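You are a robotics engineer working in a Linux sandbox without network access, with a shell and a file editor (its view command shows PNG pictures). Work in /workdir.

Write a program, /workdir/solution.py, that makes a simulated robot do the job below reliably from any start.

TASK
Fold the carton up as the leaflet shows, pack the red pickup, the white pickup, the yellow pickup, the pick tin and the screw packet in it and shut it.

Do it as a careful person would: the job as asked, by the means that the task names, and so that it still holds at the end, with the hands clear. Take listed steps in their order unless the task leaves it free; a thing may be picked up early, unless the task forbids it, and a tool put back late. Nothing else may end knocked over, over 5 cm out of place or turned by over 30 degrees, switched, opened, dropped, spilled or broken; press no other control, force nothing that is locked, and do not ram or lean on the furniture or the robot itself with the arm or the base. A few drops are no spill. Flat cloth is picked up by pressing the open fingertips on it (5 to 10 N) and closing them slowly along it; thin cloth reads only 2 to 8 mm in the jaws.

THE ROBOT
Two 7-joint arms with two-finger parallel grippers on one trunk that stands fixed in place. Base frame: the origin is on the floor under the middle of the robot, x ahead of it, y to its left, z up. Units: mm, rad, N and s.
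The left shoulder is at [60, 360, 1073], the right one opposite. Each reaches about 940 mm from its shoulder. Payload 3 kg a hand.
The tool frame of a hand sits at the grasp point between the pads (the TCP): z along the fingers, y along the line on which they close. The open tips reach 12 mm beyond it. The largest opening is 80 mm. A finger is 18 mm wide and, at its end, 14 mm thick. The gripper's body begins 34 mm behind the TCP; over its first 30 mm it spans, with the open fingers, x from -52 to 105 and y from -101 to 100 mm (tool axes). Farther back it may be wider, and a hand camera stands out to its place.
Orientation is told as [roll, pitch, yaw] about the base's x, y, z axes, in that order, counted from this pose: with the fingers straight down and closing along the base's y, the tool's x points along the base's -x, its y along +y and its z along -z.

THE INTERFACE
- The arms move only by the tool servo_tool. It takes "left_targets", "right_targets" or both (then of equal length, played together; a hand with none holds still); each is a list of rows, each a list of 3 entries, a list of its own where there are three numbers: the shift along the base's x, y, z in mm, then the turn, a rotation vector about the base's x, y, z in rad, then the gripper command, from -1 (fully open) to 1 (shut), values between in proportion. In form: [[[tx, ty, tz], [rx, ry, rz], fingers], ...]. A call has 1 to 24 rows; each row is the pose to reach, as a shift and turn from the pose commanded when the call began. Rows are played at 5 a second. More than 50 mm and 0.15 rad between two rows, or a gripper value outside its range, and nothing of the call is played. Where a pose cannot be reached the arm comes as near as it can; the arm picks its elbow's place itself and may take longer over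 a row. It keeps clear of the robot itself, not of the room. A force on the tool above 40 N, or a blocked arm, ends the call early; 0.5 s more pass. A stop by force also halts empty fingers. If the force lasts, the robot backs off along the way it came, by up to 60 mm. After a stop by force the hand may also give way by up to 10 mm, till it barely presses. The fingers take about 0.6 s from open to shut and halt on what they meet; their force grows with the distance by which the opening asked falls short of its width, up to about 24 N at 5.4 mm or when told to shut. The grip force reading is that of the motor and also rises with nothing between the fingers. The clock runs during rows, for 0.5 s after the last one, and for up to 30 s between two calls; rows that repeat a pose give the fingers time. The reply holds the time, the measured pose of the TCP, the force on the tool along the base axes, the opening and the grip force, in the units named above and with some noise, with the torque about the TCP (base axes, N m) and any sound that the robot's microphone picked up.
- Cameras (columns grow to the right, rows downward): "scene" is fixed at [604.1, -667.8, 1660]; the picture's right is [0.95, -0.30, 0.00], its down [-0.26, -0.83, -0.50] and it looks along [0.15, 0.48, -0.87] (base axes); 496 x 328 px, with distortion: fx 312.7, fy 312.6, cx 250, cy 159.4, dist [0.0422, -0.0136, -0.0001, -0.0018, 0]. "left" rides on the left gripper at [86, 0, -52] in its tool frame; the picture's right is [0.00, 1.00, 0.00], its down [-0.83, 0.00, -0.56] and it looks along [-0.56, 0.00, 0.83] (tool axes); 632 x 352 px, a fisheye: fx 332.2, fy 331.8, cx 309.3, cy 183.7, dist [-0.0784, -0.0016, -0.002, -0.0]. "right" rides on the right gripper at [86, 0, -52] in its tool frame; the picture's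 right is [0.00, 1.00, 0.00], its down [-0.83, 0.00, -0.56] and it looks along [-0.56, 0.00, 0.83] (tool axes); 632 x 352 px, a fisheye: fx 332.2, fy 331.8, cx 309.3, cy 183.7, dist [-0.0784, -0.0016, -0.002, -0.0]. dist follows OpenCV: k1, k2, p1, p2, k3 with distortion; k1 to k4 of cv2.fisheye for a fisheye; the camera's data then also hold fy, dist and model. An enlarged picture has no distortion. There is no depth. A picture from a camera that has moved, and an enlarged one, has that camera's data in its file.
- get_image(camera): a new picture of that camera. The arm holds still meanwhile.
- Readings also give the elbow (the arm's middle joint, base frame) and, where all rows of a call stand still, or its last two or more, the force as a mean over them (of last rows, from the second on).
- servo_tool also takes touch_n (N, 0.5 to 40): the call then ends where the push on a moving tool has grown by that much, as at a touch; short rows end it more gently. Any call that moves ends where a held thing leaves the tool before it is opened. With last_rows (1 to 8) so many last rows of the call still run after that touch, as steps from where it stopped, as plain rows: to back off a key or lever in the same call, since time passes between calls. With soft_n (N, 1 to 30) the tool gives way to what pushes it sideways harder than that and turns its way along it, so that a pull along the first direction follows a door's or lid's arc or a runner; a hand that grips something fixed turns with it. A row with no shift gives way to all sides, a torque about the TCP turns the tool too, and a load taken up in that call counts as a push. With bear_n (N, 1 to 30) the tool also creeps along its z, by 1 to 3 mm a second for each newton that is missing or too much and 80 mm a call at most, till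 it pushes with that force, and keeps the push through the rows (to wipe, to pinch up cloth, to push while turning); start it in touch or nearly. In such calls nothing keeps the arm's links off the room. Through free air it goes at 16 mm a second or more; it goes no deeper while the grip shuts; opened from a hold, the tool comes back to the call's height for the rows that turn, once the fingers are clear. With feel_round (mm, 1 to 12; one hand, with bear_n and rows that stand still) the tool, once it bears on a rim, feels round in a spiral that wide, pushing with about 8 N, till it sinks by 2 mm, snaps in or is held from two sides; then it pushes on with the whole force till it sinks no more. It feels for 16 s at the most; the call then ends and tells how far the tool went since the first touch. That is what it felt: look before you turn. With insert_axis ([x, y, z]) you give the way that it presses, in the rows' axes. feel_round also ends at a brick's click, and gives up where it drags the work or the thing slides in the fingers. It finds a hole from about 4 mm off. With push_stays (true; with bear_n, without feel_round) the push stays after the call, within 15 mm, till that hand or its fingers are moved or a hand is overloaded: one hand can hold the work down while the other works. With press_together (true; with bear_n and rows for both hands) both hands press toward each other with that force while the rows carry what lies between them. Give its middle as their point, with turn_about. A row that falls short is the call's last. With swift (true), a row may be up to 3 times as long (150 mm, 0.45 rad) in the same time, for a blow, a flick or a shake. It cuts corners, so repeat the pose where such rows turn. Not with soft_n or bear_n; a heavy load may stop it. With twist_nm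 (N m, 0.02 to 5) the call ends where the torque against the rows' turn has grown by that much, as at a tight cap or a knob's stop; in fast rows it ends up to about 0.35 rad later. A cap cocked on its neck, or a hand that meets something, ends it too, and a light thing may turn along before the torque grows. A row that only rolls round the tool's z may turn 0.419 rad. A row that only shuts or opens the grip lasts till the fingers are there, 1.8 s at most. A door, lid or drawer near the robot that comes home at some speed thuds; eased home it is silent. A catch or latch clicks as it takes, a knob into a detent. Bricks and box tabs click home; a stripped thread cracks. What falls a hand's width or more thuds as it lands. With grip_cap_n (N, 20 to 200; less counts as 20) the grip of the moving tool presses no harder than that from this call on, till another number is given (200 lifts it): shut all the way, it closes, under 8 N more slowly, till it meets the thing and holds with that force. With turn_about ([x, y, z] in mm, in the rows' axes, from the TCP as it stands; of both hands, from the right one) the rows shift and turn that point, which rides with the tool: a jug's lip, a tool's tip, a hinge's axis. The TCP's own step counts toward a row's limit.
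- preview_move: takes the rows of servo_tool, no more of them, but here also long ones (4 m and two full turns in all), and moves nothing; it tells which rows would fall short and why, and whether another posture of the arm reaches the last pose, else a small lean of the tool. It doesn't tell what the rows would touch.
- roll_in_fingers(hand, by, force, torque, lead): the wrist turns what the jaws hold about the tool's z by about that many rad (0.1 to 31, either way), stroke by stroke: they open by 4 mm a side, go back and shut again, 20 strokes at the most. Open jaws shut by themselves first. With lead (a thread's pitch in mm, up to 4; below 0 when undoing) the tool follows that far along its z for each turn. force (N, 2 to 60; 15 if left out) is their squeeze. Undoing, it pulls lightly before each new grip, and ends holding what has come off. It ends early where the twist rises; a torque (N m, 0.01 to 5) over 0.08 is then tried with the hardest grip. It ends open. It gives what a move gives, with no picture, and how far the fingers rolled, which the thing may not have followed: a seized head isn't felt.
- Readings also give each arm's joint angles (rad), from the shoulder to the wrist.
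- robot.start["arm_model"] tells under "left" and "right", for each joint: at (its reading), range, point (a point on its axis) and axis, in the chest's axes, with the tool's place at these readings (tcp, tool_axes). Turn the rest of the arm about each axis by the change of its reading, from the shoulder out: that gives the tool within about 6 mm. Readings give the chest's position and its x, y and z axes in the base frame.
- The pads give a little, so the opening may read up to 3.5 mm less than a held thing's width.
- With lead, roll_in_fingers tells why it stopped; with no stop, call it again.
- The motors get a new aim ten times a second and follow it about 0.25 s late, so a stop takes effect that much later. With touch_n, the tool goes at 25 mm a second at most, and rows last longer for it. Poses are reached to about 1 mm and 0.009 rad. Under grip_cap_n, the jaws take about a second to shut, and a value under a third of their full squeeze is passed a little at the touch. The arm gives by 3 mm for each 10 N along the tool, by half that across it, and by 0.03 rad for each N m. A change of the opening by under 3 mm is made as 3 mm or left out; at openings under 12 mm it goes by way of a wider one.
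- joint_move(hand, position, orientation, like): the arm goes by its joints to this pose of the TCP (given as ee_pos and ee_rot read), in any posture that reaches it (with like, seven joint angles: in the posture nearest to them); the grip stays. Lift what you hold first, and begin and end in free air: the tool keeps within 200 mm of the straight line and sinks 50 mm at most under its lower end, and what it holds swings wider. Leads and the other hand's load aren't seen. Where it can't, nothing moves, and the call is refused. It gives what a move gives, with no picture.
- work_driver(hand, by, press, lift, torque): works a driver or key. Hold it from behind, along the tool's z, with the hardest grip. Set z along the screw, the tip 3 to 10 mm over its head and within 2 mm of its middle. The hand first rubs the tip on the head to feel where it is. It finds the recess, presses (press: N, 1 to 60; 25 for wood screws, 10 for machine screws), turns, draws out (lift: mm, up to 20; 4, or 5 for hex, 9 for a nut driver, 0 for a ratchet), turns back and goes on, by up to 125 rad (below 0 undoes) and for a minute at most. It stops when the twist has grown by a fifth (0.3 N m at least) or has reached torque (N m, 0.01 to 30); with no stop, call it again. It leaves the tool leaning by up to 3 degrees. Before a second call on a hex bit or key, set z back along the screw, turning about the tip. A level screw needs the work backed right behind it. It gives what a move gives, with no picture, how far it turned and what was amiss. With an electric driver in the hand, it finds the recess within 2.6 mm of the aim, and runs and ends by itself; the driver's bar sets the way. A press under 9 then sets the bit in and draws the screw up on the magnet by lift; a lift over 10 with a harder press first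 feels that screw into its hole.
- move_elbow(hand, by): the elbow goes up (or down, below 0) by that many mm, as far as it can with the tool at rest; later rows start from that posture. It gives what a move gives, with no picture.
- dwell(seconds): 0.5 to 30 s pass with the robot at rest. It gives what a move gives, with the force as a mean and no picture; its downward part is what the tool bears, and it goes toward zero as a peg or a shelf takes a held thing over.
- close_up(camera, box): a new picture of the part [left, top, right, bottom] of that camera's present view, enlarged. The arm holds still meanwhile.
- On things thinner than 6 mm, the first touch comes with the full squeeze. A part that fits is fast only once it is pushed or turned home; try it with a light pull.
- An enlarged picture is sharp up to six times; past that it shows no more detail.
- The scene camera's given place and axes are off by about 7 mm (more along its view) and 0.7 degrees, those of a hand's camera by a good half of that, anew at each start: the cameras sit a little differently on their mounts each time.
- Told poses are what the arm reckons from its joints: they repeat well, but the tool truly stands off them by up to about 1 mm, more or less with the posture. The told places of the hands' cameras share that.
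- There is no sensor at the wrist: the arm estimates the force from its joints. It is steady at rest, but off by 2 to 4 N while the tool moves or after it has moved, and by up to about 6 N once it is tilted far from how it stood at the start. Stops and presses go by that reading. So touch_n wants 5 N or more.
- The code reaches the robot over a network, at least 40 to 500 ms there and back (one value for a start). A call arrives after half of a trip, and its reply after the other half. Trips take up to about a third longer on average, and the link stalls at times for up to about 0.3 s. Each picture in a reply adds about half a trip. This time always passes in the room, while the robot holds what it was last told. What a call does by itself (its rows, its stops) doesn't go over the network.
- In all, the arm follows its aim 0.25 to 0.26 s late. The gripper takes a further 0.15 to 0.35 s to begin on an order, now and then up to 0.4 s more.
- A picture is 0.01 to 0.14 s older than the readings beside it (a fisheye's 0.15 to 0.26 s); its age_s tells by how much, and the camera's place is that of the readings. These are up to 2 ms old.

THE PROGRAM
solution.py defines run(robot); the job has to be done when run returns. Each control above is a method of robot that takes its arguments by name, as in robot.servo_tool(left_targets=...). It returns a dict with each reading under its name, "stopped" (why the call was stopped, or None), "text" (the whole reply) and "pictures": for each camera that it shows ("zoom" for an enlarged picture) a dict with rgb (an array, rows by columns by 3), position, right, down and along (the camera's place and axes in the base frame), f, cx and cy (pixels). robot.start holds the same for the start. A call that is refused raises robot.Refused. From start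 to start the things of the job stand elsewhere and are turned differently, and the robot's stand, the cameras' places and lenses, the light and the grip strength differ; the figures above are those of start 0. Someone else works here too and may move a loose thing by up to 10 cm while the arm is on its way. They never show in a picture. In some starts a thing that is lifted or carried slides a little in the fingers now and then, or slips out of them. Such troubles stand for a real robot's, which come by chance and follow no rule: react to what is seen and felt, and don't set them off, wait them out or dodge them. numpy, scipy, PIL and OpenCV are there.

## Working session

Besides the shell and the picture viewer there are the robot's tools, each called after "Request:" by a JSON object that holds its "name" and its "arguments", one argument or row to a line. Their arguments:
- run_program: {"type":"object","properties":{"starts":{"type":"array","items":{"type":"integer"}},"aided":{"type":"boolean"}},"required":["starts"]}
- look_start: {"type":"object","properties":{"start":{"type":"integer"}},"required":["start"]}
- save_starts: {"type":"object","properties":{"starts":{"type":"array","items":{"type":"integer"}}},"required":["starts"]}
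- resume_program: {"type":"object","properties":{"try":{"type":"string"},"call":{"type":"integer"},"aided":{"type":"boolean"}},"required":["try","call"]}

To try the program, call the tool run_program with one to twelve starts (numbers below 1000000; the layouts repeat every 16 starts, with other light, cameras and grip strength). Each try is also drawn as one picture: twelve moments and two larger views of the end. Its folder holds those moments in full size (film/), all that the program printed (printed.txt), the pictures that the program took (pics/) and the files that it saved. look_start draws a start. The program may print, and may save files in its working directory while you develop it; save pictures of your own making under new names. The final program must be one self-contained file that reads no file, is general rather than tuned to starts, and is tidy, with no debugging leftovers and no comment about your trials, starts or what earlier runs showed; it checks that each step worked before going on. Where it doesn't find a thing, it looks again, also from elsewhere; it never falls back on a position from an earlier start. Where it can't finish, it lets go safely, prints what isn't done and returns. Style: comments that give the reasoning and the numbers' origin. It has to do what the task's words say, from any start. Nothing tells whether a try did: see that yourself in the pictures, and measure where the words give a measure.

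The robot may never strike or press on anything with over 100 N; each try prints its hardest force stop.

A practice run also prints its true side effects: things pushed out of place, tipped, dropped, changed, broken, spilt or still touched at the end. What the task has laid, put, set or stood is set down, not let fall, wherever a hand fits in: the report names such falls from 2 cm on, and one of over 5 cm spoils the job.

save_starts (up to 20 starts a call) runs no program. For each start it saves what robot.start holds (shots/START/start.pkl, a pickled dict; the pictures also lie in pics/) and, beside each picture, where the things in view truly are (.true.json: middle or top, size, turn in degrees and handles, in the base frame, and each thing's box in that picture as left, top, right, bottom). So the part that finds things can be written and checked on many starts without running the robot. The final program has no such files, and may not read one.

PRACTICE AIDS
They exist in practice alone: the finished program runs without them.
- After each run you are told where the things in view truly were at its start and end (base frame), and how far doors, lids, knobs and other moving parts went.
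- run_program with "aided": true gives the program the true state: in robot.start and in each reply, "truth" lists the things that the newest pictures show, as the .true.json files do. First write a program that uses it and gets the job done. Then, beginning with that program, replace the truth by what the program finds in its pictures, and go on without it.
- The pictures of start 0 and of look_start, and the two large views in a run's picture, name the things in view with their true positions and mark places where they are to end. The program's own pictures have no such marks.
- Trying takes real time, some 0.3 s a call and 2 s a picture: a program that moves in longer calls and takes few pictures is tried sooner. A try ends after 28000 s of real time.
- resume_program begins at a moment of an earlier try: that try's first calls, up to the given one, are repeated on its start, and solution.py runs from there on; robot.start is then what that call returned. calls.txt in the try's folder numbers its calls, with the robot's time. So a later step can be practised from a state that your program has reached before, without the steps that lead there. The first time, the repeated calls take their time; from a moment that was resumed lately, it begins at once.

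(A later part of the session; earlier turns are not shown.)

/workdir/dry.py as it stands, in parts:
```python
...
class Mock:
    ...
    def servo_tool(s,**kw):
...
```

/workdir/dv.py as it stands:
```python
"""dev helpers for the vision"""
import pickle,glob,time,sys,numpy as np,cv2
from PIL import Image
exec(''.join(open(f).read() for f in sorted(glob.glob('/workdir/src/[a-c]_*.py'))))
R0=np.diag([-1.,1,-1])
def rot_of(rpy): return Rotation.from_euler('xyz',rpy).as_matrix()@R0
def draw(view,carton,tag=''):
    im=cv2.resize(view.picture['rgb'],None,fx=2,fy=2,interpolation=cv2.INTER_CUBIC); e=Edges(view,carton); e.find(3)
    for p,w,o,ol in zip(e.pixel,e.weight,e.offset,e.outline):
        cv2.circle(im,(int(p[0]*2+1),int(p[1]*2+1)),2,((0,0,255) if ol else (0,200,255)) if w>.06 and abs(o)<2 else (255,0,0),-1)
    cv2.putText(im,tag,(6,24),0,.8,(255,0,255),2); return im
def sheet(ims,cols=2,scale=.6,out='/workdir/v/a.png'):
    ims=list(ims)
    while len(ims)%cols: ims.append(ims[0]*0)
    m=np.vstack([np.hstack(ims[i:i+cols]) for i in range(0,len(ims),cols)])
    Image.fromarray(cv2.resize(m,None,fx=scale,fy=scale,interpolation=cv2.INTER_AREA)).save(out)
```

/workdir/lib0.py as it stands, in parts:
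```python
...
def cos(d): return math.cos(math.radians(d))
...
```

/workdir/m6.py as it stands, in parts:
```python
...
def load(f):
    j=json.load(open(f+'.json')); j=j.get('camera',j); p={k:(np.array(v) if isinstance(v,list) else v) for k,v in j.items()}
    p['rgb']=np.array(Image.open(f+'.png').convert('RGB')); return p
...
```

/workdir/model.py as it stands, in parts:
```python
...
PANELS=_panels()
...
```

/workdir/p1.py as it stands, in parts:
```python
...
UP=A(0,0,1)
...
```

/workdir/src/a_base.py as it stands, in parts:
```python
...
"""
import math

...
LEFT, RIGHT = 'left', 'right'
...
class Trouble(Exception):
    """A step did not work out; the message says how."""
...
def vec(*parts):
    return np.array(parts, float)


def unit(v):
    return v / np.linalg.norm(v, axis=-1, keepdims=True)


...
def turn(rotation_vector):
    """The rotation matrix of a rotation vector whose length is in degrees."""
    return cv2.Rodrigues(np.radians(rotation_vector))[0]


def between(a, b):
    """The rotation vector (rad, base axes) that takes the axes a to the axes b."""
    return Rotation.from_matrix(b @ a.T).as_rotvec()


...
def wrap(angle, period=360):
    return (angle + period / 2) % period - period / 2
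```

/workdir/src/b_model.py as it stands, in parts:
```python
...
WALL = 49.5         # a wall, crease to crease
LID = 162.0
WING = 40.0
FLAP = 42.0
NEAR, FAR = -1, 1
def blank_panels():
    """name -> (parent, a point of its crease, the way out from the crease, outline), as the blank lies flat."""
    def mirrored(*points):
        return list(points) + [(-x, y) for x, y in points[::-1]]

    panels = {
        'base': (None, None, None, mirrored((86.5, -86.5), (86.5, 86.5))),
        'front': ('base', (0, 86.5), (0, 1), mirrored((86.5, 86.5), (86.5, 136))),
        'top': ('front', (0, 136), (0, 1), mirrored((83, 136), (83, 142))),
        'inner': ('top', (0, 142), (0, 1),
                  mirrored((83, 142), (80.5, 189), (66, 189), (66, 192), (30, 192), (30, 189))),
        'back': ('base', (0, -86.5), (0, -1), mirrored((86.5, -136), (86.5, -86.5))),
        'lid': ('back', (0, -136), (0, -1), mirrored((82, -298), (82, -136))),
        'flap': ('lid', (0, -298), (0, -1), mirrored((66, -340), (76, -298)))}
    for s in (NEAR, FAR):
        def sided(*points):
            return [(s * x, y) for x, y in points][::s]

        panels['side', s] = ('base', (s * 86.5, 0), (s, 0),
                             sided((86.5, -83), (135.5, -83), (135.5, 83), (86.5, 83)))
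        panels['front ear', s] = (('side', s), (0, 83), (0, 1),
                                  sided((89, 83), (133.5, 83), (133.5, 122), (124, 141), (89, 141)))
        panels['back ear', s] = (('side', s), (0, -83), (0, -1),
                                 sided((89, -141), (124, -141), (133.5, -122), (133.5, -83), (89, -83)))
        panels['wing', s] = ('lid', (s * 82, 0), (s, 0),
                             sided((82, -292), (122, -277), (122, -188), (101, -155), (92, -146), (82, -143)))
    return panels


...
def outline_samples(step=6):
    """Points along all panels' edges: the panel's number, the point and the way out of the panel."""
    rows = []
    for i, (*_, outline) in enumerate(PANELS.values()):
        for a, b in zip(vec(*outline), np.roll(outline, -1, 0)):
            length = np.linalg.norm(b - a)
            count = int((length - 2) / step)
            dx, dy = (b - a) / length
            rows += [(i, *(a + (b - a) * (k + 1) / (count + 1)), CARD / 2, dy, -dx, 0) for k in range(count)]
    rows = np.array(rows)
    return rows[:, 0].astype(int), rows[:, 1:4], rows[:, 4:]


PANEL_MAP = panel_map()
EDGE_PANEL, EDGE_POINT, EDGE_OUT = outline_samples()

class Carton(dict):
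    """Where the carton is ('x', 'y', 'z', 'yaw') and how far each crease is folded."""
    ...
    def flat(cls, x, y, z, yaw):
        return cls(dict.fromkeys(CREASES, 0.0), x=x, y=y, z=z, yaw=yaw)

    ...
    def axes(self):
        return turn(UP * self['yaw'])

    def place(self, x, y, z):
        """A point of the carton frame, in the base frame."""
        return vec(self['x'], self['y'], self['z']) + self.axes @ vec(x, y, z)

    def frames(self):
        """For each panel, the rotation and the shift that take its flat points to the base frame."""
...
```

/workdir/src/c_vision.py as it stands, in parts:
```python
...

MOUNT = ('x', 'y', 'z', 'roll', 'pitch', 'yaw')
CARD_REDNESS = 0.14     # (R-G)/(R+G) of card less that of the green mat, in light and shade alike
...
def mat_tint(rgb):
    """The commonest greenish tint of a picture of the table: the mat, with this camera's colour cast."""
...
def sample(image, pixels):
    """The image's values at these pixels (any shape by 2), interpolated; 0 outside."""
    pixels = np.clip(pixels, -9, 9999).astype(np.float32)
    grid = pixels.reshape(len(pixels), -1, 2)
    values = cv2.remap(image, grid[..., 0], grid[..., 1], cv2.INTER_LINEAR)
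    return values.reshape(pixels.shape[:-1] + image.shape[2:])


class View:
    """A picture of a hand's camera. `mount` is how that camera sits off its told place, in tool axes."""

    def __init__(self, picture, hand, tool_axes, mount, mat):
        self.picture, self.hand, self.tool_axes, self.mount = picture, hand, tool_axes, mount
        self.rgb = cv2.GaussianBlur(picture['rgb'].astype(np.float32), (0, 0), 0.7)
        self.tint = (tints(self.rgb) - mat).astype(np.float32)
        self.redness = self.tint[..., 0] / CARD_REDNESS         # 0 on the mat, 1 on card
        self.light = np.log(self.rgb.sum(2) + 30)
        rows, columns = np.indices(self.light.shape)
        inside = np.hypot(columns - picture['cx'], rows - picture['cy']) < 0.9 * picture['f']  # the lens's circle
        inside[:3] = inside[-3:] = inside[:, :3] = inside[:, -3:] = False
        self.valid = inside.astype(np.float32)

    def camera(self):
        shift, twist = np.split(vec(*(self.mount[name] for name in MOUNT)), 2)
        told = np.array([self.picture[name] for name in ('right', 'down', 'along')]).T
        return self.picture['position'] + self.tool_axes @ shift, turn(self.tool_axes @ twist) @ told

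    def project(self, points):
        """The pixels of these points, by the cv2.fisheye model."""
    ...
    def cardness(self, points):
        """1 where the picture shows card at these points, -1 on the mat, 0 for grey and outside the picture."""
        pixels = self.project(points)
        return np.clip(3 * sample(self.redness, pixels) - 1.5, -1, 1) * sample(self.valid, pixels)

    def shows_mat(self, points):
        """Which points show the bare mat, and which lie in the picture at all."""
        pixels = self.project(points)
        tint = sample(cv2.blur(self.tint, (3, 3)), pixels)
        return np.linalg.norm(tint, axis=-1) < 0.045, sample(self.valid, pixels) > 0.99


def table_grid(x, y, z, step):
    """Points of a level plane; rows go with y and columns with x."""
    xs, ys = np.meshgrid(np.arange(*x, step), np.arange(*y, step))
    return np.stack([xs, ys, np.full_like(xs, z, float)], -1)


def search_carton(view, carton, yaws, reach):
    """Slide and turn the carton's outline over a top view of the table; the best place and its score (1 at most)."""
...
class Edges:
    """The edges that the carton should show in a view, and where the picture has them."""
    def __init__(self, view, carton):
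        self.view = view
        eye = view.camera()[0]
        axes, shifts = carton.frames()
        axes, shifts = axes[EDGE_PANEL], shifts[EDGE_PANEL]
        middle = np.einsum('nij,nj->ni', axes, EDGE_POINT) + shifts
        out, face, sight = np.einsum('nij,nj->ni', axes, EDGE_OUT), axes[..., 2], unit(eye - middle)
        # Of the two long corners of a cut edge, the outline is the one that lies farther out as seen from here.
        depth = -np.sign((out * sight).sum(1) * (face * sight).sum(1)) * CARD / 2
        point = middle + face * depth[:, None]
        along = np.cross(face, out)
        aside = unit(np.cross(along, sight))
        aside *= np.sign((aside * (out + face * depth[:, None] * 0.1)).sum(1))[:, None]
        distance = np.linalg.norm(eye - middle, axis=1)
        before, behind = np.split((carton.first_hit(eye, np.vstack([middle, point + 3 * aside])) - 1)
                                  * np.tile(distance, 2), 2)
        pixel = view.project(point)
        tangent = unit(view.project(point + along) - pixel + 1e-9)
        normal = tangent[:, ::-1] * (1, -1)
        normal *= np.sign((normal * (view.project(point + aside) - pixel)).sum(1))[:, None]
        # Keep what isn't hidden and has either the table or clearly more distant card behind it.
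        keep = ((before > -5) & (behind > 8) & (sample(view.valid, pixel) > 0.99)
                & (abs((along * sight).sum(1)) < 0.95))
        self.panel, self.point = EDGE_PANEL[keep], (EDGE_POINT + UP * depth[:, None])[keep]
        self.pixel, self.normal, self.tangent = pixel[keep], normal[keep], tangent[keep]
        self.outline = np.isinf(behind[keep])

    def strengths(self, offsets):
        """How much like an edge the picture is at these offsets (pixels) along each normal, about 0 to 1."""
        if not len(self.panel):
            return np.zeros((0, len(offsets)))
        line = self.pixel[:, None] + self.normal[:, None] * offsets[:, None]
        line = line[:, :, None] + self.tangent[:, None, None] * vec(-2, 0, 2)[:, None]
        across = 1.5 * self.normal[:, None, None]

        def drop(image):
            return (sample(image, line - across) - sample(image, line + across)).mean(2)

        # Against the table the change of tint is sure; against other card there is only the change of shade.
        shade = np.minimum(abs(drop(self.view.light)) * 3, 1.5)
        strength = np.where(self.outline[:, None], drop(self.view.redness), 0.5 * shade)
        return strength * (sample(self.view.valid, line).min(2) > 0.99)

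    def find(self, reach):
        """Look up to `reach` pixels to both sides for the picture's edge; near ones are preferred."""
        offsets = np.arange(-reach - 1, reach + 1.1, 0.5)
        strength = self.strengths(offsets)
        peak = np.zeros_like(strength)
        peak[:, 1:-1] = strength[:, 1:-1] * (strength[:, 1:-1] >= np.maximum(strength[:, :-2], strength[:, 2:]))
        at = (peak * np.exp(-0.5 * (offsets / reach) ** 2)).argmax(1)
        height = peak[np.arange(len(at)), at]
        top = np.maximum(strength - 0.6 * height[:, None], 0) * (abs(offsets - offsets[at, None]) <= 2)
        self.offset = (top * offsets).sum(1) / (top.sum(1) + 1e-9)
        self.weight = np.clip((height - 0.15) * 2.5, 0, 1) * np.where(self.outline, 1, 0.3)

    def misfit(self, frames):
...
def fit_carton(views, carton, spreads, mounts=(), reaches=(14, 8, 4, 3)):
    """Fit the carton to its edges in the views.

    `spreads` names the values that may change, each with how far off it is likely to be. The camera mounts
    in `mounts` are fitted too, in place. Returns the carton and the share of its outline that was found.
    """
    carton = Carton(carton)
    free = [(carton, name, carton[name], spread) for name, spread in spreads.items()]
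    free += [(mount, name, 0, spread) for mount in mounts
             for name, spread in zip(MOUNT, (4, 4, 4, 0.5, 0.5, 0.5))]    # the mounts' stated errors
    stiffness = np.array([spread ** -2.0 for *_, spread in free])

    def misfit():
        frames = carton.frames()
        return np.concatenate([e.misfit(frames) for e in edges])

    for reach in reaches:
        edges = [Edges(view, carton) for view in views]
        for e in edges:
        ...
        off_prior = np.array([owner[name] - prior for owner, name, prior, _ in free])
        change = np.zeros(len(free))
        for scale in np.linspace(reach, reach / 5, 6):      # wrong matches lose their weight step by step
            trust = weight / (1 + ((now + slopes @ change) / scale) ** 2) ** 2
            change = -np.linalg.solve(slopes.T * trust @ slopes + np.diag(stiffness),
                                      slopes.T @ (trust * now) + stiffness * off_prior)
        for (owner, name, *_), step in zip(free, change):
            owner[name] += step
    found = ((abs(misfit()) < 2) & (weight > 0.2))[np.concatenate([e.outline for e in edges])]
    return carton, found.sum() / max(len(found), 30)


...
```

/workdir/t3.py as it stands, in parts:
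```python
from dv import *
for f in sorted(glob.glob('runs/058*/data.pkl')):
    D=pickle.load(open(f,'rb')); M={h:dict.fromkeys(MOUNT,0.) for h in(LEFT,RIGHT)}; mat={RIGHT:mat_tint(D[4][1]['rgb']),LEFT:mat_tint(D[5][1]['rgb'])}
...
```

```bash
cd /workdir; cat > t4.py <<'E'
from dv import *
import collections
acc=collections.defaultdict(list); names=list(PANELS)
for f in sorted(glob.glob('runs/058*/data.pkl')):
    D=pickle.load(open(f,'rb')); M={h:dict.fromkeys(MOUNT,0.) for h in(LEFT,RIGHT)}; mat={RIGHT:mat_tint(D[4][1]['rgb']),LEFT:mat_tint(D[5][1]['rgb'])}
    V=[View(p,h,rot_of(r[h+'_ee_rot']),M[h],mat[h]) for h,p,r,T in D]; T=D[-1][3]['carton']
    c=Carton.flat(*T['centre'][:2],740,wrap(T['yaw']-180)); sp=dict(x=50,y=50,yaw=10)
    c,q=fit_carton(V[1:8],c,sp,list(M.values()),(24,20,12,6,3,3)); print(c.axes.T@(c.place(0,0,1)-T['centre']),[np.round(list(m.values()),1) for m in M.values()])
    for v in V[1:8]:
        e=Edges(v,c); e.find(4); ax,sh=c.frames()
        for i in range(len(e.panel)):
            if e.weight[i]>.8 and e.outline[i]:
                j=np.argmin(np.linalg.norm(EDGE_POINT[:,:2]-e.point[i,:2],axis=1)+99*(EDGE_PANEL!=e.panel[i])); p=ax[0]@e.point[i]+sh[0]; k=(v.project(p+ax[0]@EDGE_OUT[j])-v.project(p))@e.normal[i]
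                acc[str(names[e.panel[i]]),tuple(EDGE_OUT[j,:2].round(2)),round(EDGE_POINT[j]@EDGE_OUT[j],1)].append(e.offset[i]/k)
for k in sorted(acc):
    if len(acc[k])>15: print(k[0],*[float(x) for x in k[1]],k[2],len(acc[k]),'%.1f +-%.1f'%(np.median(acc[k]),np.std(acc[k])))
for n,t in D[-1][3].items():
    if n.startswith('carton'): print(n,(c.axes.T@(vec(*t['centre'])-vec(*T['centre']))).round(1)[:2],t.get('size'))
sheet([draw(V[i],c) for i in (4,5)],1,1)
E
python3 t4.py
```

```text
[0.06962986 0.833858   0.        ] [array([-0.5,  0.3,  5.8,  0. , -0. ,  0. ]), array([-2.9,  6.9, 10.5,  0.3,  0.2,  0.1])]
[1.31464099 1.64771683 0.        ] [array([-10.4,   1.7,  13.3,  -0.1,   0. ,   0.3]), array([ 1.7, -2.7, -0.1,  0.4, -0. ,  0.3])]
[-1.17201309  0.92228917  0.        ] [array([ 3.8, -2.7, -0.7, -0.3,  0.1, -0.4]), array([ 0.3,  2. , -5.9,  0.3, -0.2, -0.1])]
[-0.48426065  2.39160328  0.        ] [array([-4. ,  3.4,  1. , -0.4,  0. , -0.4]), array([ 2.9,  2.5, -0.4,  0.1, -0.1, -0.5])]
('back ear', -1) -1.0 -0.0 133.5 111 -0.0 +-0.7
('back ear', -1) -0.89 -0.45 174.0 48 -0.5 +-0.5
('back ear', -1) 0.0 -1.0 141.0 97 -0.0 +-0.9
('back ear', 1) 0.0 -1.0 141.0 95 -0.1 +-0.8
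('back ear', 1) 0.89 -0.45 174.0 55 -0.6 +-0.6
('back ear', 1) 1.0 -0.0 133.5 120 -0.0 +-0.6
('front ear', -1) -1.0 -0.0 133.5 73 -0.0 +-0.4
('front ear', -1) -0.89 0.45 174.0 36 -0.3 +-0.6
('front ear', -1) 0.0 1.0 141.0 60 1.1 +-0.9
('front ear', 1) 0.0 1.0 141.0 83 1.1 +-0.7
('front ear', 1) 0.89 0.45 174.0 48 0.1 +-0.8
('front ear', 1) 1.0 -0.0 133.5 100 0.0 +-0.6
('side', -1) -1.0 -0.0 135.5 512 -0.0 +-0.4
('side', 1) 1.0 -0.0 135.5 512 -0.1 +-0.5
('wing', -1) -1.0 -0.0 122.0 208 0.6 +-0.6
('wing', -1) -0.84 0.54 2.0 99 2.4 +-0.9
('wing', -1) -0.71 0.71 -38.2 21 2.1 +-1.0
('wing', -1) -0.35 -0.94 302.2 80 0.5 +-0.9
('wing', 1) 0.35 -0.94 302.2 77 0.5 +-0.5
('wing', 1) 0.84 0.54 2.0 120 2.6 +-0.8
('wing', 1) 1.0 -0.0 122.0 246 1.0 +-0.8
flap -0.97 -0.23 143.0 74 0.2 +-0.8
flap 0.0 -1.0 340.0 271 -0.1 +-0.8
flap 0.97 -0.23 143.0 73 0.2 +-0.8
inner -1.0 0.05 90.4 86 0.6 +-0.4
inner 0.0 1.0 189.0 240 -0.6 +-0.8
inner 0.0 1.0 192.0 170 -0.5 +-0.8
inner 1.0 0.05 90.4 114 0.7 +-0.7
carton [0. 0.] [173.0, 173.0, 3.0]Traceback (most recent call last):
  File "/workdir/t4.py", line 18, in <module>
    if n.startswith('carton'): print(n,(c.axes.T@(vec(*t['centre'])-vec(*T['centre']))).round(1)[:2],t.get('size'))
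                                                       ~^^^^^^^^^^
KeyError: 'centre'
```

View /workdir/v/a.png

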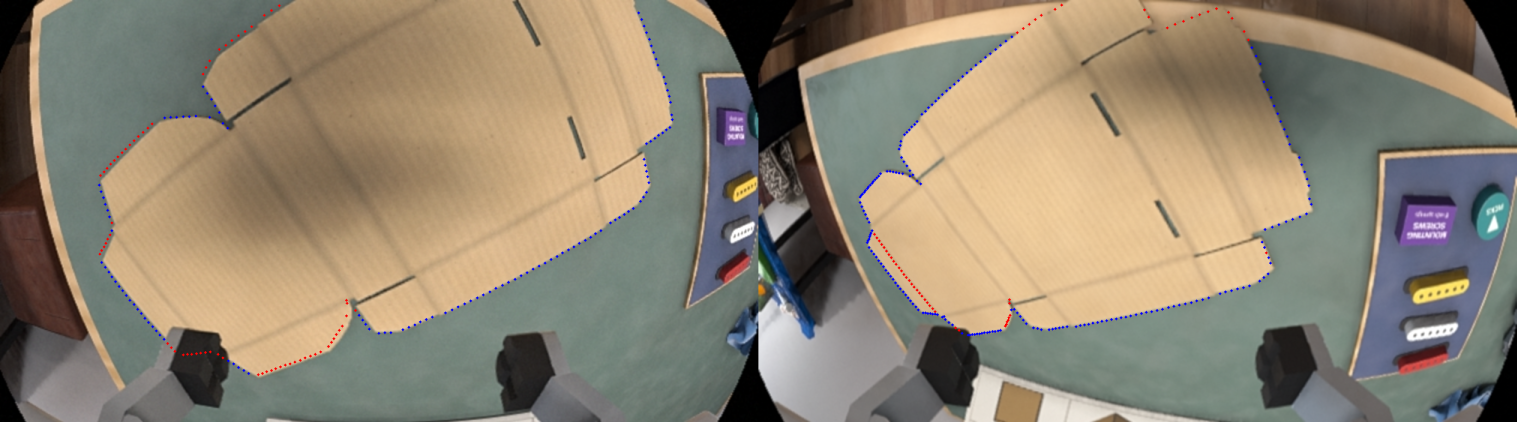

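```bash
cd /workdir; cat > t4.py <<'E'
from dv import *
import collections,json
acc=collections.defaultdict(list); S={}
for i in range(16):
    T={}
    for f in glob.glob(f'shots/{i}/pics/*.true.json'):
        for t in json.load(open(f))['things']:
            if 'centre' in t: T[t['name']]=t
    c=T['carton']; far=max((t for n,t in T.items() if n in('carton lid','carton lid flap','carton inner wall','carton back wall')),key=lambda t:np.linalg.norm(vec(*t['centre'])-c['centre']))
    d=vec(*far['centre'])-c['centre']; yaw=wrap(math.degrees(math.atan2(d[1],d[0]))-90,180); C=turn(UP*yaw)
    for n,t in T.items():
        if n.startswith('carton'): acc[n].append(C.T@(vec(*t['centre'])-c['centre'])); S[n]={k:v for k,v in t.items() if k not in('name','centre','box','yaw','tilt','foot_top_z','now')}
for n in acc: print(n,len(acc[n]),np.mean(acc[n],0).round(1)[:2],str(S[n])[:150])
E
python3 t4.py
```

```text
carton 16 [0. 0.] {'size': [173.0, 173.0, 3.0]}
carton right side 16 [-1.111e+02  1.000e-01] {'moves': 'turns', 'axis': [0.29, 0.96, 0.0], 'pivot': [616.0, -294.0, 741.0], 'shut_open': [90.0, 0.0]}
carton right front ear 16 [-110.9  112.6] {'handles': [[637.0, -159.0, 741.0]], 'moves': 'turns', 'axis': [0.96, -0.29, 0.0], 'pivot': [617.0, -207.0, 741.0], 'shut_open': [90.0, 0.0]}
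carton right back ear 16 [-111.  -110.6] {'handles': [[558.0, -414.0, 741.0]], 'moves': 'turns', 'axis': [-0.96, 0.29, 0.0], 'pivot': [568.0, -366.0, 741.0], 'shut_open': [90.0, 0.0]}
carton front wall 15 [1.000e-01 1.113e+02] {'moves': 'turns', 'axis': [1.0, 0.03, 0.0], 'pivot': [750.0, -133.0, 741.0], 'shut_open': [90.0, 0.0]}
carton wall top 13 [  0.2 139.1] {'moves': 'turns', 'axis': [1.0, 0.03, 0.0], 'pivot': [749.0, -84.0, 741.0], 'shut_open': [90.0, 0.0]}
carton back wall 15 [   0.  -111.3] {'moves': 'turns', 'axis': [-0.96, 0.29, 0.0], 'pivot': [674.0, -402.0, 741.0], 'shut_open': [90.0, 0.0]}
carton right lid wing 8 [-100.9 -220.4] {'handles': [[521.0, -507.0, 741.0]], 'moves': 'turns', 'axis': [0.29, 0.96, 0.0], 'pivot': [557.0, -503.0, 741.0], 'shut_open': [90.0, 0.0]}
carton inner wall 11 [ -0.  166.5] {'handles': [[753.0, -145.0, 741.0]], 'moves': 'turns', 'axis': [0.96, -0.29, 0.0], 'pivot': [741.0, -183.0, 741.0], 'shut_open': [90.0, 0.0]}
carton lid 4 [   0.  -216.7] {'moves': 'turns', 'axis': [-0.96, 0.29, 0.0], 'pivot': [659.0, -449.0, 741.0], 'shut_open': [90.0, 0.0]}
carton left side 5 [111.4   0.3] {'moves': 'turns', 'axis': [0.03, -1.0, 0.0], 'pivot': [802.0, -213.0, 741.0], 'shut_open': [90.0, 0.0]}
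carton left front ear 2 [111.5 113.1] {'handles': [[729.0, -108.0, 741.0]], 'moves': 'turns', 'axis': [0.9, 0.43, 0.0], 'pivot': [761.0, -151.0, 741.0], 'shut_open': [90.0, 0.0]}
```

```bash
cd /workdir/src; python3 - <<'E'
s=open('b_model.py').read()
s=s.replace("LID = 162.0\nWING = 40.0\nFLAP = 42.0","LID = 161.5\nWING = 41.0\nFLAP = 41.5\nFRONT_EAR, BACK_EAR = 84.0, -82.0       # y of the ears' creases")
s=s.replace("(83, 142), (80.5, 189), (66, 189), (66, 192), (30, 192), (30, 189)","(83.5, 142), (81, 189.7), (66, 189.7), (66, 192.8), (30, 192.8), (30, 189.7)")
s=s.replace("mirrored((82, -298), (82, -136))","mirrored((82, -297.5), (82, -136))").replace("('lid', (0, -298), (0, -1), mirrored((66, -340), (76, -298)))","('lid', (0, -297.5), (0, -1), mirrored((66.2, -339), (76.2, -297.5)))")
s=s.replace("sided((86.5, -83), (135.5, -83), (135.5, 83), (86.5, 83))","sided((86.5, -82), (135.5, -82), (135.5, 84), (86.5, 84))")
s=s.replace("(0, 83), (0, 1)","(0, 84), (0, 1)").replace("(89, 83), (133.5, 83), (133.5, 122), (124, 141), (89, 141)","(89, 84), (133.5, 84), (133.5, 123), (123.5, 143.3), (89, 143.3)")
s=s.replace("(0, -83), (0, -1)","(0, -82), (0, -1)").replace("(89, -141), (124, -141), (133.5, -122), (133.5, -83), (89, -83)","(89, -139.8), (123.5, -139.8), (133.5, -119.5), (133.5, -82), (89, -82)")
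s=s.replace("(82, -292), (122, -277), (122, -188), (101, -155), (92, -146), (82, -143)","(82, -291.5), (122.8, -276), (122.8, -183.5), (103, -152.3), (93, -143), (82, -140.5)")
s=s.replace('''    """Points along all panels' edges: the panel's number, the point and the way out of the panel."""''','''    """Points along all panels' edges: the panel's number, the point, the way out, and what is joined on there."""''')
s=s.replace('''    return rows[:, 0].astype(int), rows[:, 1:4], rows[:, 4:]
''','''    beyond = np.int32((rows[:, 1:3] + 1.2 * rows[:, 4:6] + (150, 350)) * 2)
    return rows[:, 0].astype(int), rows[:, 1:4], rows[:, 4:], PANEL_MAP[beyond[:, 1], beyond[:, 0]]
''').replace("EDGE_PANEL, EDGE_POINT, EDGE_OUT =","EDGE_PANEL, EDGE_POINT, EDGE_OUT, EDGE_NEIGHBOUR =")
open('b_model.py','w').write(s)
s=open('c_vision.py').read()
s=s.replace('''        axes, shifts = axes[EDGE_PANEL], shifts[EDGE_PANEL]
''','''        unfolded = (EDGE_NEIGHBOUR >= 0) & ((axes[EDGE_PANEL, :, 2] * axes[EDGE_NEIGHBOUR, :, 2]).sum(1) > cos(20))
        axes, shifts = axes[EDGE_PANEL], shifts[EDGE_PANEL]
''').replace("(abs((along * sight).sum(1)) < 0.95))","(abs((along * sight).sum(1)) < 0.95) & ~unfolded)")
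s=s.replace('''        # Against the table the change of tint is sure; against other card there is only the change of shade.
        shade = np.minimum(abs(drop(self.view.light)) * 3, 1.5)
        strength = np.where(self.outline[:, None], drop(self.view.redness), 0.5 * shade)
''','''        # Against the mat the change of tint is sure. Against wood or other card there is only that of shade.
        reddish = np.minimum(*(sample(self.view.redness, line + side).mean(2) for side in (-across, across))) > 0.65
        shade = np.minimum(abs(drop(self.view.light)) * 1.5, 0.6) * reddish
        strength = np.maximum(drop(self.view.redness) * (self.outline[:, None] & ~reddish), shade)
''')
s=s.replace('''        self.weight = np.clip((height - 0.15) * 2.5, 0, 1) * np.where(self.outline, 1, 0.3)
''','''        on_mat = sample(self.view.redness, (self.pixel + self.normal * (self.offset[:, None] + 3))[:, None])[:, 0] < 0.3
        self.weight = np.clip((height - 0.15) * 2.5, 0, 1) * np.where(on_mat, 1, 0.2)
''').replace("(weight > 0.2))","(weight > 0.04))")
# camera errors: larger along the view
s=s.replace("MOUNT = ('x', 'y', 'z', 'roll', 'pitch', 'yaw')","""# How far a hand's camera may sit off its told place and axes: as stated, with more along its view.
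MOUNT = {'right': 4, 'down': 4, 'along': 10, 'pitch': 0.5, 'pan': 0.5, 'roll': 0.5}""")
s=s.replace("`mount` is how that camera sits off its told place, in tool axes.","`mount` is how that camera sits off its told place, in its own axes.")
s=s.replace("def __init__(self, picture, hand, tool_axes, mount, mat):\n        self.picture, self.hand, self.tool_axes, self.mount = picture, hand, tool_axes, mount","def __init__(self, picture, mount, mat):\n        self.picture, self.mount = picture, mount")
s=s.replace("self.picture['position'] + self.tool_axes @ shift, turn(self.tool_axes @ twist) @ told","self.picture['position'] + told @ shift, told @ turn(twist)")
s=s.replace('''    free += [(mount, name, 0, spread) for mount in mounts
             for name, spread in zip(MOUNT, (4, 4, 4, 0.5, 0.5, 0.5))]    # the mounts' stated errors
''','''    free += [(mount, name, 0, spread) for mount in mounts for name, spread in MOUNT.items()]
''')
s+='''
def table_front(views, z):
    """The table's front edge: its x at y = 0 and how far it is turned.

    It is found where the mat begins; the wooden border round the mat is 15 mm wide.
    """
    grid = table_grid((420, 760), (-640, 60), z, 2.0)
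    points = []
    for view in views:
        mat, seen = view.shows_mat(grid)
        mat = cv2.morphologyEx((mat & seen).astype(np.uint8), cv2.MORPH_OPEN, np.ones((5, 3)))
        wood = view.cardness(grid) > 0.5
        for row, column in enumerate(mat.argmax(1)):
            if column > 6 and wood[row, column - 5:column - 2].all():
                points.append(grid[row, column, :2] - (1, 0))
    if len(points) < 60:
        raise Trouble("the table's front edge is not in view")
    x, y = np.array(points).T
    # Where the blank covers the border the mat seems to begin farther out, so take the line that most rows share.
    lines = [(slope, middle) for slope in np.arange(-0.3, 0.3, 0.01) for middle in np.arange(440, 720, 2.0)]
    slope, middle = max(lines, key=lambda k: np.sum(abs(x - k[1] - k[0] * y) < 3) - np.sum(x - k[1] - k[0] * y < -6))
    near = abs(x - middle - slope * y) < 4
    slope, middle = np.polyfit(y[near], x[near], 1)
    return middle - 15, -math.degrees(math.atan(slope))

'''
open('c_vision.py','w').write(s)
E
cd ..; cat > t3.py <<'E'
from dv import *
for f in sorted(glob.glob('runs/058*/data.pkl')):
    D=pickle.load(open(f,'rb')); M={h:dict.fromkeys(MOUNT,0.) for h in(LEFT,RIGHT)}; mat={RIGHT:mat_tint(D[4][1]['rgb']),LEFT:mat_tint(D[5][1]['rgb'])}
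    V=[View(p,M[h],mat[h]) for h,p,r,T in D]; T=D[-1][3]['carton']; t=time.time()
    c,s=search_carton(V[4],Carton.flat(750,-200,740,0),np.arange(-180,180,4),260); print(f[5:16],T['centre'],wrap(T['yaw']-180))
    sp=dict(x=50,y=50,z=20,yaw=10); P=lambda c:' '.join('%.2f'%c[k] for k in ('x','y','z','yaw'))
    c,q=fit_carton([V[4]],c,sp)
    for h,idx in((RIGHT,[1,2,3,4]),(LEFT,[5,6,7])):
        c2,q=fit_carton([V[i] for i in idx],c,sp,[M[h]],(20,12,6,3,3)); z=c2['z']; c2['z']=740
        c2,q=fit_carton([V[i] for i in idx],c2,dict(x=50,y=50,yaw=10),[M[h]],(12,6,3,3)); print('   ',h,'%.1f'%z,P(c2),round(q,2),'mount',' '.join('%.2f'%v for v in M[h].values()),np.round(table_front([V[i] for i in idx],740),1),end='')
        for i in idx:
            c3,q=fit_carton([V[i]],c2,dict(x=50,y=50,yaw=10)); print('  |',' '.join('%.1f'%(c3[k]-c2[k]) for k in('x','y','yaw')),end='')
        print()
    e,a=table_front(V[1:5],740); g=table_grid((e-14,e+30),(-100,-50),740,2.); v=V[2]; print('    ',(sample(v.light,v.project(g)).mean(0)*10).round().astype(int),(sample(v.redness,v.project(g)).mean(0)*10).round().astype(int))
E
python3 t3.py
```

```text
058_start11 [758.0, -253.0, 741.0] -15.0
    right 741.2 758.09 -253.01 740.00 -14.61 0.96 mount 6.70 -3.72 10.29 0.13 -0.25 -0.09 [ 5.418e+02 -2.000e-01]  | 0.2 -0.5 -0.1  | -0.1 -0.2 -0.1  | 0.2 0.5 -0.1  | 0.0 0.2 0.1
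    left 744.1 757.65 -254.35 740.00 -14.73 0.98 mount 0.78 -2.30 4.78 0.03 -0.12 0.10 [5.403e+02 1.000e-01]  | -0.1 -0.5 0.0  | 0.2 0.3 -0.0  | -0.2 -0.2 0.0
     [61 61 61 63 64 64 64 64 64 64 63 63 63 62 60 60 60 60 60 60 60 60] [ 9  9 10 10 11 11 11 11 12 12 12 11 10  7  3  0  0  0  0  0  0  0]
058_start15 [699.0, -320.0, 741.0] -17.0
    right 740.7 699.13 -319.49 740.00 -16.98 0.83 mount -3.20 -0.91 -1.18 0.03 -0.18 -0.44 [ 5.41e+02 -2.00e-01]  | -0.0 -0.4 0.0  | -0.1 -0.0 -0.0  | -0.0 0.2 -0.1  | 0.0 0.1 0.0
    left 744.8 701.69 -319.43 740.00 -16.59 0.92 mount 0.19 1.09 16.89 0.04 0.43 -0.44 [5.398e+02 4.000e-01]  | 0.0 -0.2 -0.0  | 0.2 0.5 -0.1  | -0.2 -0.5 0.0
     [60 60 60 63 64 63 63 63 63 63 63 63 63 61 60 60 60 60 60 60 60 60] [ 5  6  8 10 11 11 12 12 12 12 12 12 11  8  3  1  1  1  1  1  1  1]
058_start2/ [692.0, -173.0, 741.0] 22.0
    right 741.2 691.54 -172.99 740.00 21.89 0.88 mount 1.24 3.98 -5.01 -0.10 -0.18 0.02 [540.   0.]  | 0.2 -0.9 0.1  | -0.1 -0.1 -0.0  | 0.2 0.1 -0.1  | -0.2 0.2 0.1
    left 741.9 690.66 -174.46 740.00 22.06 0.87 mount -1.77 -3.66 -2.41 -0.03 0.22 0.10 [538.   0.]  | 0.0 -0.1 -0.0  | 0.1 0.1 0.1  | -0.2 -0.0 0.0
     [58 58 59 62 64 64 64 64 64 64 64 64 64 64 63 63 63 63 63 63 64 64] [12 12 12 11 10 10 10 10 10 10 10 10 10 10  9  8  8  9  9 10 10 10]
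058_start6/ [697.0, -191.0, 741.0] 30.0
    right 741.0 696.50 -189.93 740.00 30.39 0.9 mount 2.96 -0.85 -1.72 0.11 0.00 -0.26 [540.  -0.]  | 0.0 -0.4 0.1  | 0.0 -0.1 -0.1  | -0.1 0.3 0.0  | -0.1 0.1 0.0
    left 742.5 695.37 -191.69 740.00 30.15 0.85 mount 3.89 1.24 3.08 -0.20 0.24 0.55 [538.   0.]  | 0.0 -0.2 0.0  | 0.1 0.1 0.0  | -0.1 0.1 -0.1
     [54 54 56 60 63 64 63 63 63 63 63 63 63 63 63 63 63 63 63 63 63 63] [14 14 14 12 11 11 11 11 11 11 10 10 10 10 10 10 10 10 10 10 10 10]
```

```bash
cd /workdir/src; sed -i 's/the wooden border round the mat is 15 mm wide/the wooden border round the mat is 24 mm wide/; s/return middle - 15,/return middle - 24,/' c_vision.py
cat > d_hands.py <<'E'

# ---------------------------------------------------------------- the hands

TIP = 12.6              # the fingers end this far beyond the TCP
FINGER = 13.6           # a finger's end is this thick ...
HALF_FINGER = 9.0       # ... and twice this wide
OPEN = 80.0
GIVE = 0.6              # mm that the aim has to lie under a surface for each newton of push
SHOULDER = {LEFT: vec(60, 360, 0), RIGHT: vec(60, -360, 0)}
DOWN_AXES = np.diag([-1.0, 1.0, -1.0])
MID_YAW = {LEFT: -85, RIGHT: 50}        # the middle of what each wrist can turn through over the table


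class Blocked(Trouble):
    """A move was ended by too much force, or could not be reached."""


class Slipped(Trouble):
    """What a hand held has left it."""


def pointing(yaw, lean_x=0, lean_y=0):
    """Tool axes: fingers down, turned by yaw, with the wrist leaning toward +x and +y.

    At yaw 0 the jaws close along y and the camera is on the -x side; at 90 they close along x, camera at -y.
    """
    return turn(vec(-lean_y, lean_x, 0)) @ turn(UP * yaw) @ DOWN_AXES


def yaw_and_lean(hand, axes):
    """The inverse of pointing(), with the yaw counted within this wrist's range."""
    wrist = -axes[:, 2]
    lean = unit(wrist * (1, 1, 0) + 1e-12) * math.degrees(math.acos(min(wrist[2], 1)))
    upright = turn(vec(lean[1], -lean[0], 0)) @ axes @ DOWN_AXES
    yaw = math.degrees(math.atan2(upright[1, 0], upright[0, 0]))
    return vec(MID_YAW[hand] + wrap(yaw - MID_YAW[hand]), lean[0], lean[1])


def leading(axes, direction, opening=0):
    """The fingertips' corner (or the middle of their edge) that leads in this direction, from the TCP."""
    corners = np.array([axes @ vec(x, y * (opening / 2 + FINGER), TIP)
                        for x in (-HALF_FINGER, HALF_FINGER) for y in (-1, 1)])
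    ahead = corners @ direction
    return corners[ahead > ahead.max() - 0.3].mean(0)


def to(tcp=None, axes=None, opening=None, mm=45, deg=8, wait=0):
    """One leg of a move: its end (None: as before), how far a row may go (5 rows a second), a pause after it."""
    return tcp, axes, opening, mm, deg, wait


class Hands:
    """Moves the hands to absolute poses, and keeps the poses last commanded, from which rows are counted."""

    def __init__(self, robot):
        self.robot = robot
        self.reading = robot.start
        self.clicks = 0
        self.tcp, self.axes, self.opening = {}, {}, {}
        for hand in (LEFT, RIGHT):
            self.tcp[hand], self.axes[hand] = self.measured(hand)
            self.opening[hand] = self.width(hand)

    def measured(self, hand):
        return (vec(*self.reading[hand + '_ee_pos']),
                Rotation.from_euler('xyz', self.reading[hand + '_ee_rot']).as_matrix() @ DOWN_AXES)

    def width(self, hand):
        return self.reading[hand + '_grip_width']

    def force(self, hand):
        return vec(*self.reading[hand + '_contact_force'])

    def lag(self, hand):
        """How far the hand is held off its aim; a finer sign of contact than the force estimate."""
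        return self.measured(hand)[0] - self.tcp[hand]

    def go(self, hand, *legs, **options):
        return self.together({hand: legs}, **options)

    def rows(self, paths):
        """Cut the legs of the hands' paths, which run side by side, into rows."""
        rows = [{hand: (self.tcp[hand], self.axes[hand], self.opening[hand]) for hand in paths}]
        for legs in zip(*paths.values()):
            count, pause, spans = 1, 0, {}
            for hand, (tcp, axes, opening, mm, deg, wait) in zip(paths, legs):
                tcp0, axes0, opening0 = rows[-1][hand]
                shift = np.zeros(3) if tcp is None else tcp - tcp0
                twist = np.zeros(3) if axes is None else np.degrees(between(axes0, axes))
                spans[hand] = tcp0, shift, axes0, twist, opening0 if opening is None else opening
                count = max(count, math.ceil(max(np.linalg.norm(shift) / mm, np.linalg.norm(twist) / deg) - 1e-6))
                pause = max(pause, round(wait * 5))
            rows += [{hand: (tcp + shift * share, turn(twist * share) @ axes, opening)
                      for hand, (tcp, shift, axes, twist, opening) in spans.items()}
                     for share in [(k + 1) / count for k in range(count)] + [1] * pause]
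        return rows[1:]

    def together(self, paths, carrying=False, **options):
        """Play the paths. Returns True if they were ended by a touch that was asked for."""
        rows = self.rows(paths)
        while rows:
            # A row's turn is a rotation vector from the call's start, so a call must stay well under half a turn.
            part = [row for row in rows[:24]
                    if all(np.linalg.norm(between(self.axes[h], row[h][1])) < 2.6 for h in paths)]
            targets = {h + '_targets': [[list(row[h][0] - self.tcp[h]), list(between(self.axes[h], row[h][1])),
                                         float(np.clip(1 - row[h][2] / 40, -1, 1))] for row in part] for h in paths}
            try:
                self.reading = self.robot.servo_tool(**targets, **options)
            except self.robot.Refused as refusal:
                raise Blocked(f'a move was refused: {refusal}')
            self.clicks += str(self.reading.get('heard', '')).count('click')
            stop = self.reading['stopped'] or ''
            at = re.search(r'in row (\d+)', stop)
            done = int(at.group(1)) if at else len(part)
            for hand in paths:
                self.tcp[hand], self.axes[hand], self.opening[hand] = part[min(done, len(part)) - 1][hand]
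            rows = rows[done:]
            short = 'out of reach' in self.reading['text'] or 'short by' in self.reading['text']
            if stop or short:
                for hand in paths:
                    self.tcp[hand], self.axes[hand] = self.measured(hand)
                if 'left the tool' not in stop:
                    if 'touch_n' in options and not short and 'limit' not in stop:
                        return True
                    raise Blocked(stop or 'a pose was out of reach')
                if carrying:
                    raise Slipped('it slipped out of the fingers')
                # Card that springs away under a finger is told in the same words: go on from here.
                if rows:
                    rows = self.rows({h: [to(*rows[0][h], mm=3, deg=3)] for h in paths}) + rows[1:]
        return False

    def travel(self, hand, tcp, axes, opening, over):
        """Go to a pose through free air: up to the height `over`, across, and down."""
        start, end = yaw_and_lean(hand, self.axes[hand]), yaw_and_lean(hand, axes)
        first, last = (vec(p[0], p[1], max(p[2], over)) for p in (self.tcp[hand], tcp))
        parts = 1 + int(abs(end[0] - start[0]) // 90)       # so that the wrist turns the way that it can
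        across = [to(first + (last - first) * k / parts, pointing(*(start + (end - start) * k / parts)), opening)
                  for k in range(1, parts + 1)]
        self.go(hand, to(first, mm=25), *across, to(tcp, axes, mm=25))

    def relieve(self, hand):
        """The legs that take the push out of a hand gently, so that nothing springs when it leaves."""
        tcp = self.measured(hand)[0]
        return to(tcp, mm=5), to(tcp + UP * 4, mm=5)

E
sed -i 's/^import math$/import math\nimport re/' a_base.py
grep -h "stopped" ../runs/*/printed.txt | cut -c1-220 | sed 's/[0-9]\+/N/g' | sort | uniq -c | sort -rn | head; grep -h "note:" ../runs/*/printed.txt | cut -c1-260 | sed 's/[0-9]\+/N/g' | sort | uniq -c | sort -rn | head
```

```text
     13    stopped: stopped in row N (right hand): the force on the tool passed its limit at N N (the readings are from after the stop); the commanded pose is now the measured one
      6    stopped: stopped in row N (left hand): the arm was blocked (arm near the other arm); the commanded pose is now the measured one
      4    stopped: stopped in row N (left hand): the force on the tool passed its limit at N N (the readings are from after the stop); the commanded pose is now the measured one
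      2    stopped: stopped in row N (left hand): the held thing left the tool; the commanded pose is now the measured one
      1 stopped in row N (right hand): the force on the tool changed by as much as was asked; the commanded pose now lies on the row's line, as far along as the tool got
      1    stopped: stopped in row N (right hand): the arm was blocked (forearm on the other arm); the commanded pose is now the measured one
      1     print(tag,r['clock'],r[h+'_ee_pos'],r[h+'_ee_rot'],'F',r[h+'_contact_force'],'w',r[h+'_grip_width'],r[h+'_grasp_force'],'STOP' if r['stopped'] else '',ang(b))
     12    note: ['right hand out of reach, approached as far as the arm can: row N (row N: the arm would meet the other arm; short by N.N mm and N.N rad)']
      4    note: ['left hand out of reach, approached as far as the arm can: row N (row N: the arm is stretched; short by N.N mm and N.N rad)']
      3    note: ['right hand out of reach, approached as far as the arm can: row N (row N: the arm is stretched; short by N.N mm and N.N rad)']
      3    note: ['heard: click, click']
      2    note: ['the right forearm leant on something, up to N N']
      1    note: ['stops so far: N']
      1    note: ['right hand out of reach, approached as far as the arm can: row N (row N: joint N at its end (N is at the shoulder); short by N.N mm and N.N rad)']
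      1    note: ['left hand out of reach, approached as far as the arm can: row N (row N: the arm would meet the other arm; short by N.N mm and N.N rad)', 'stops so far: N']
```

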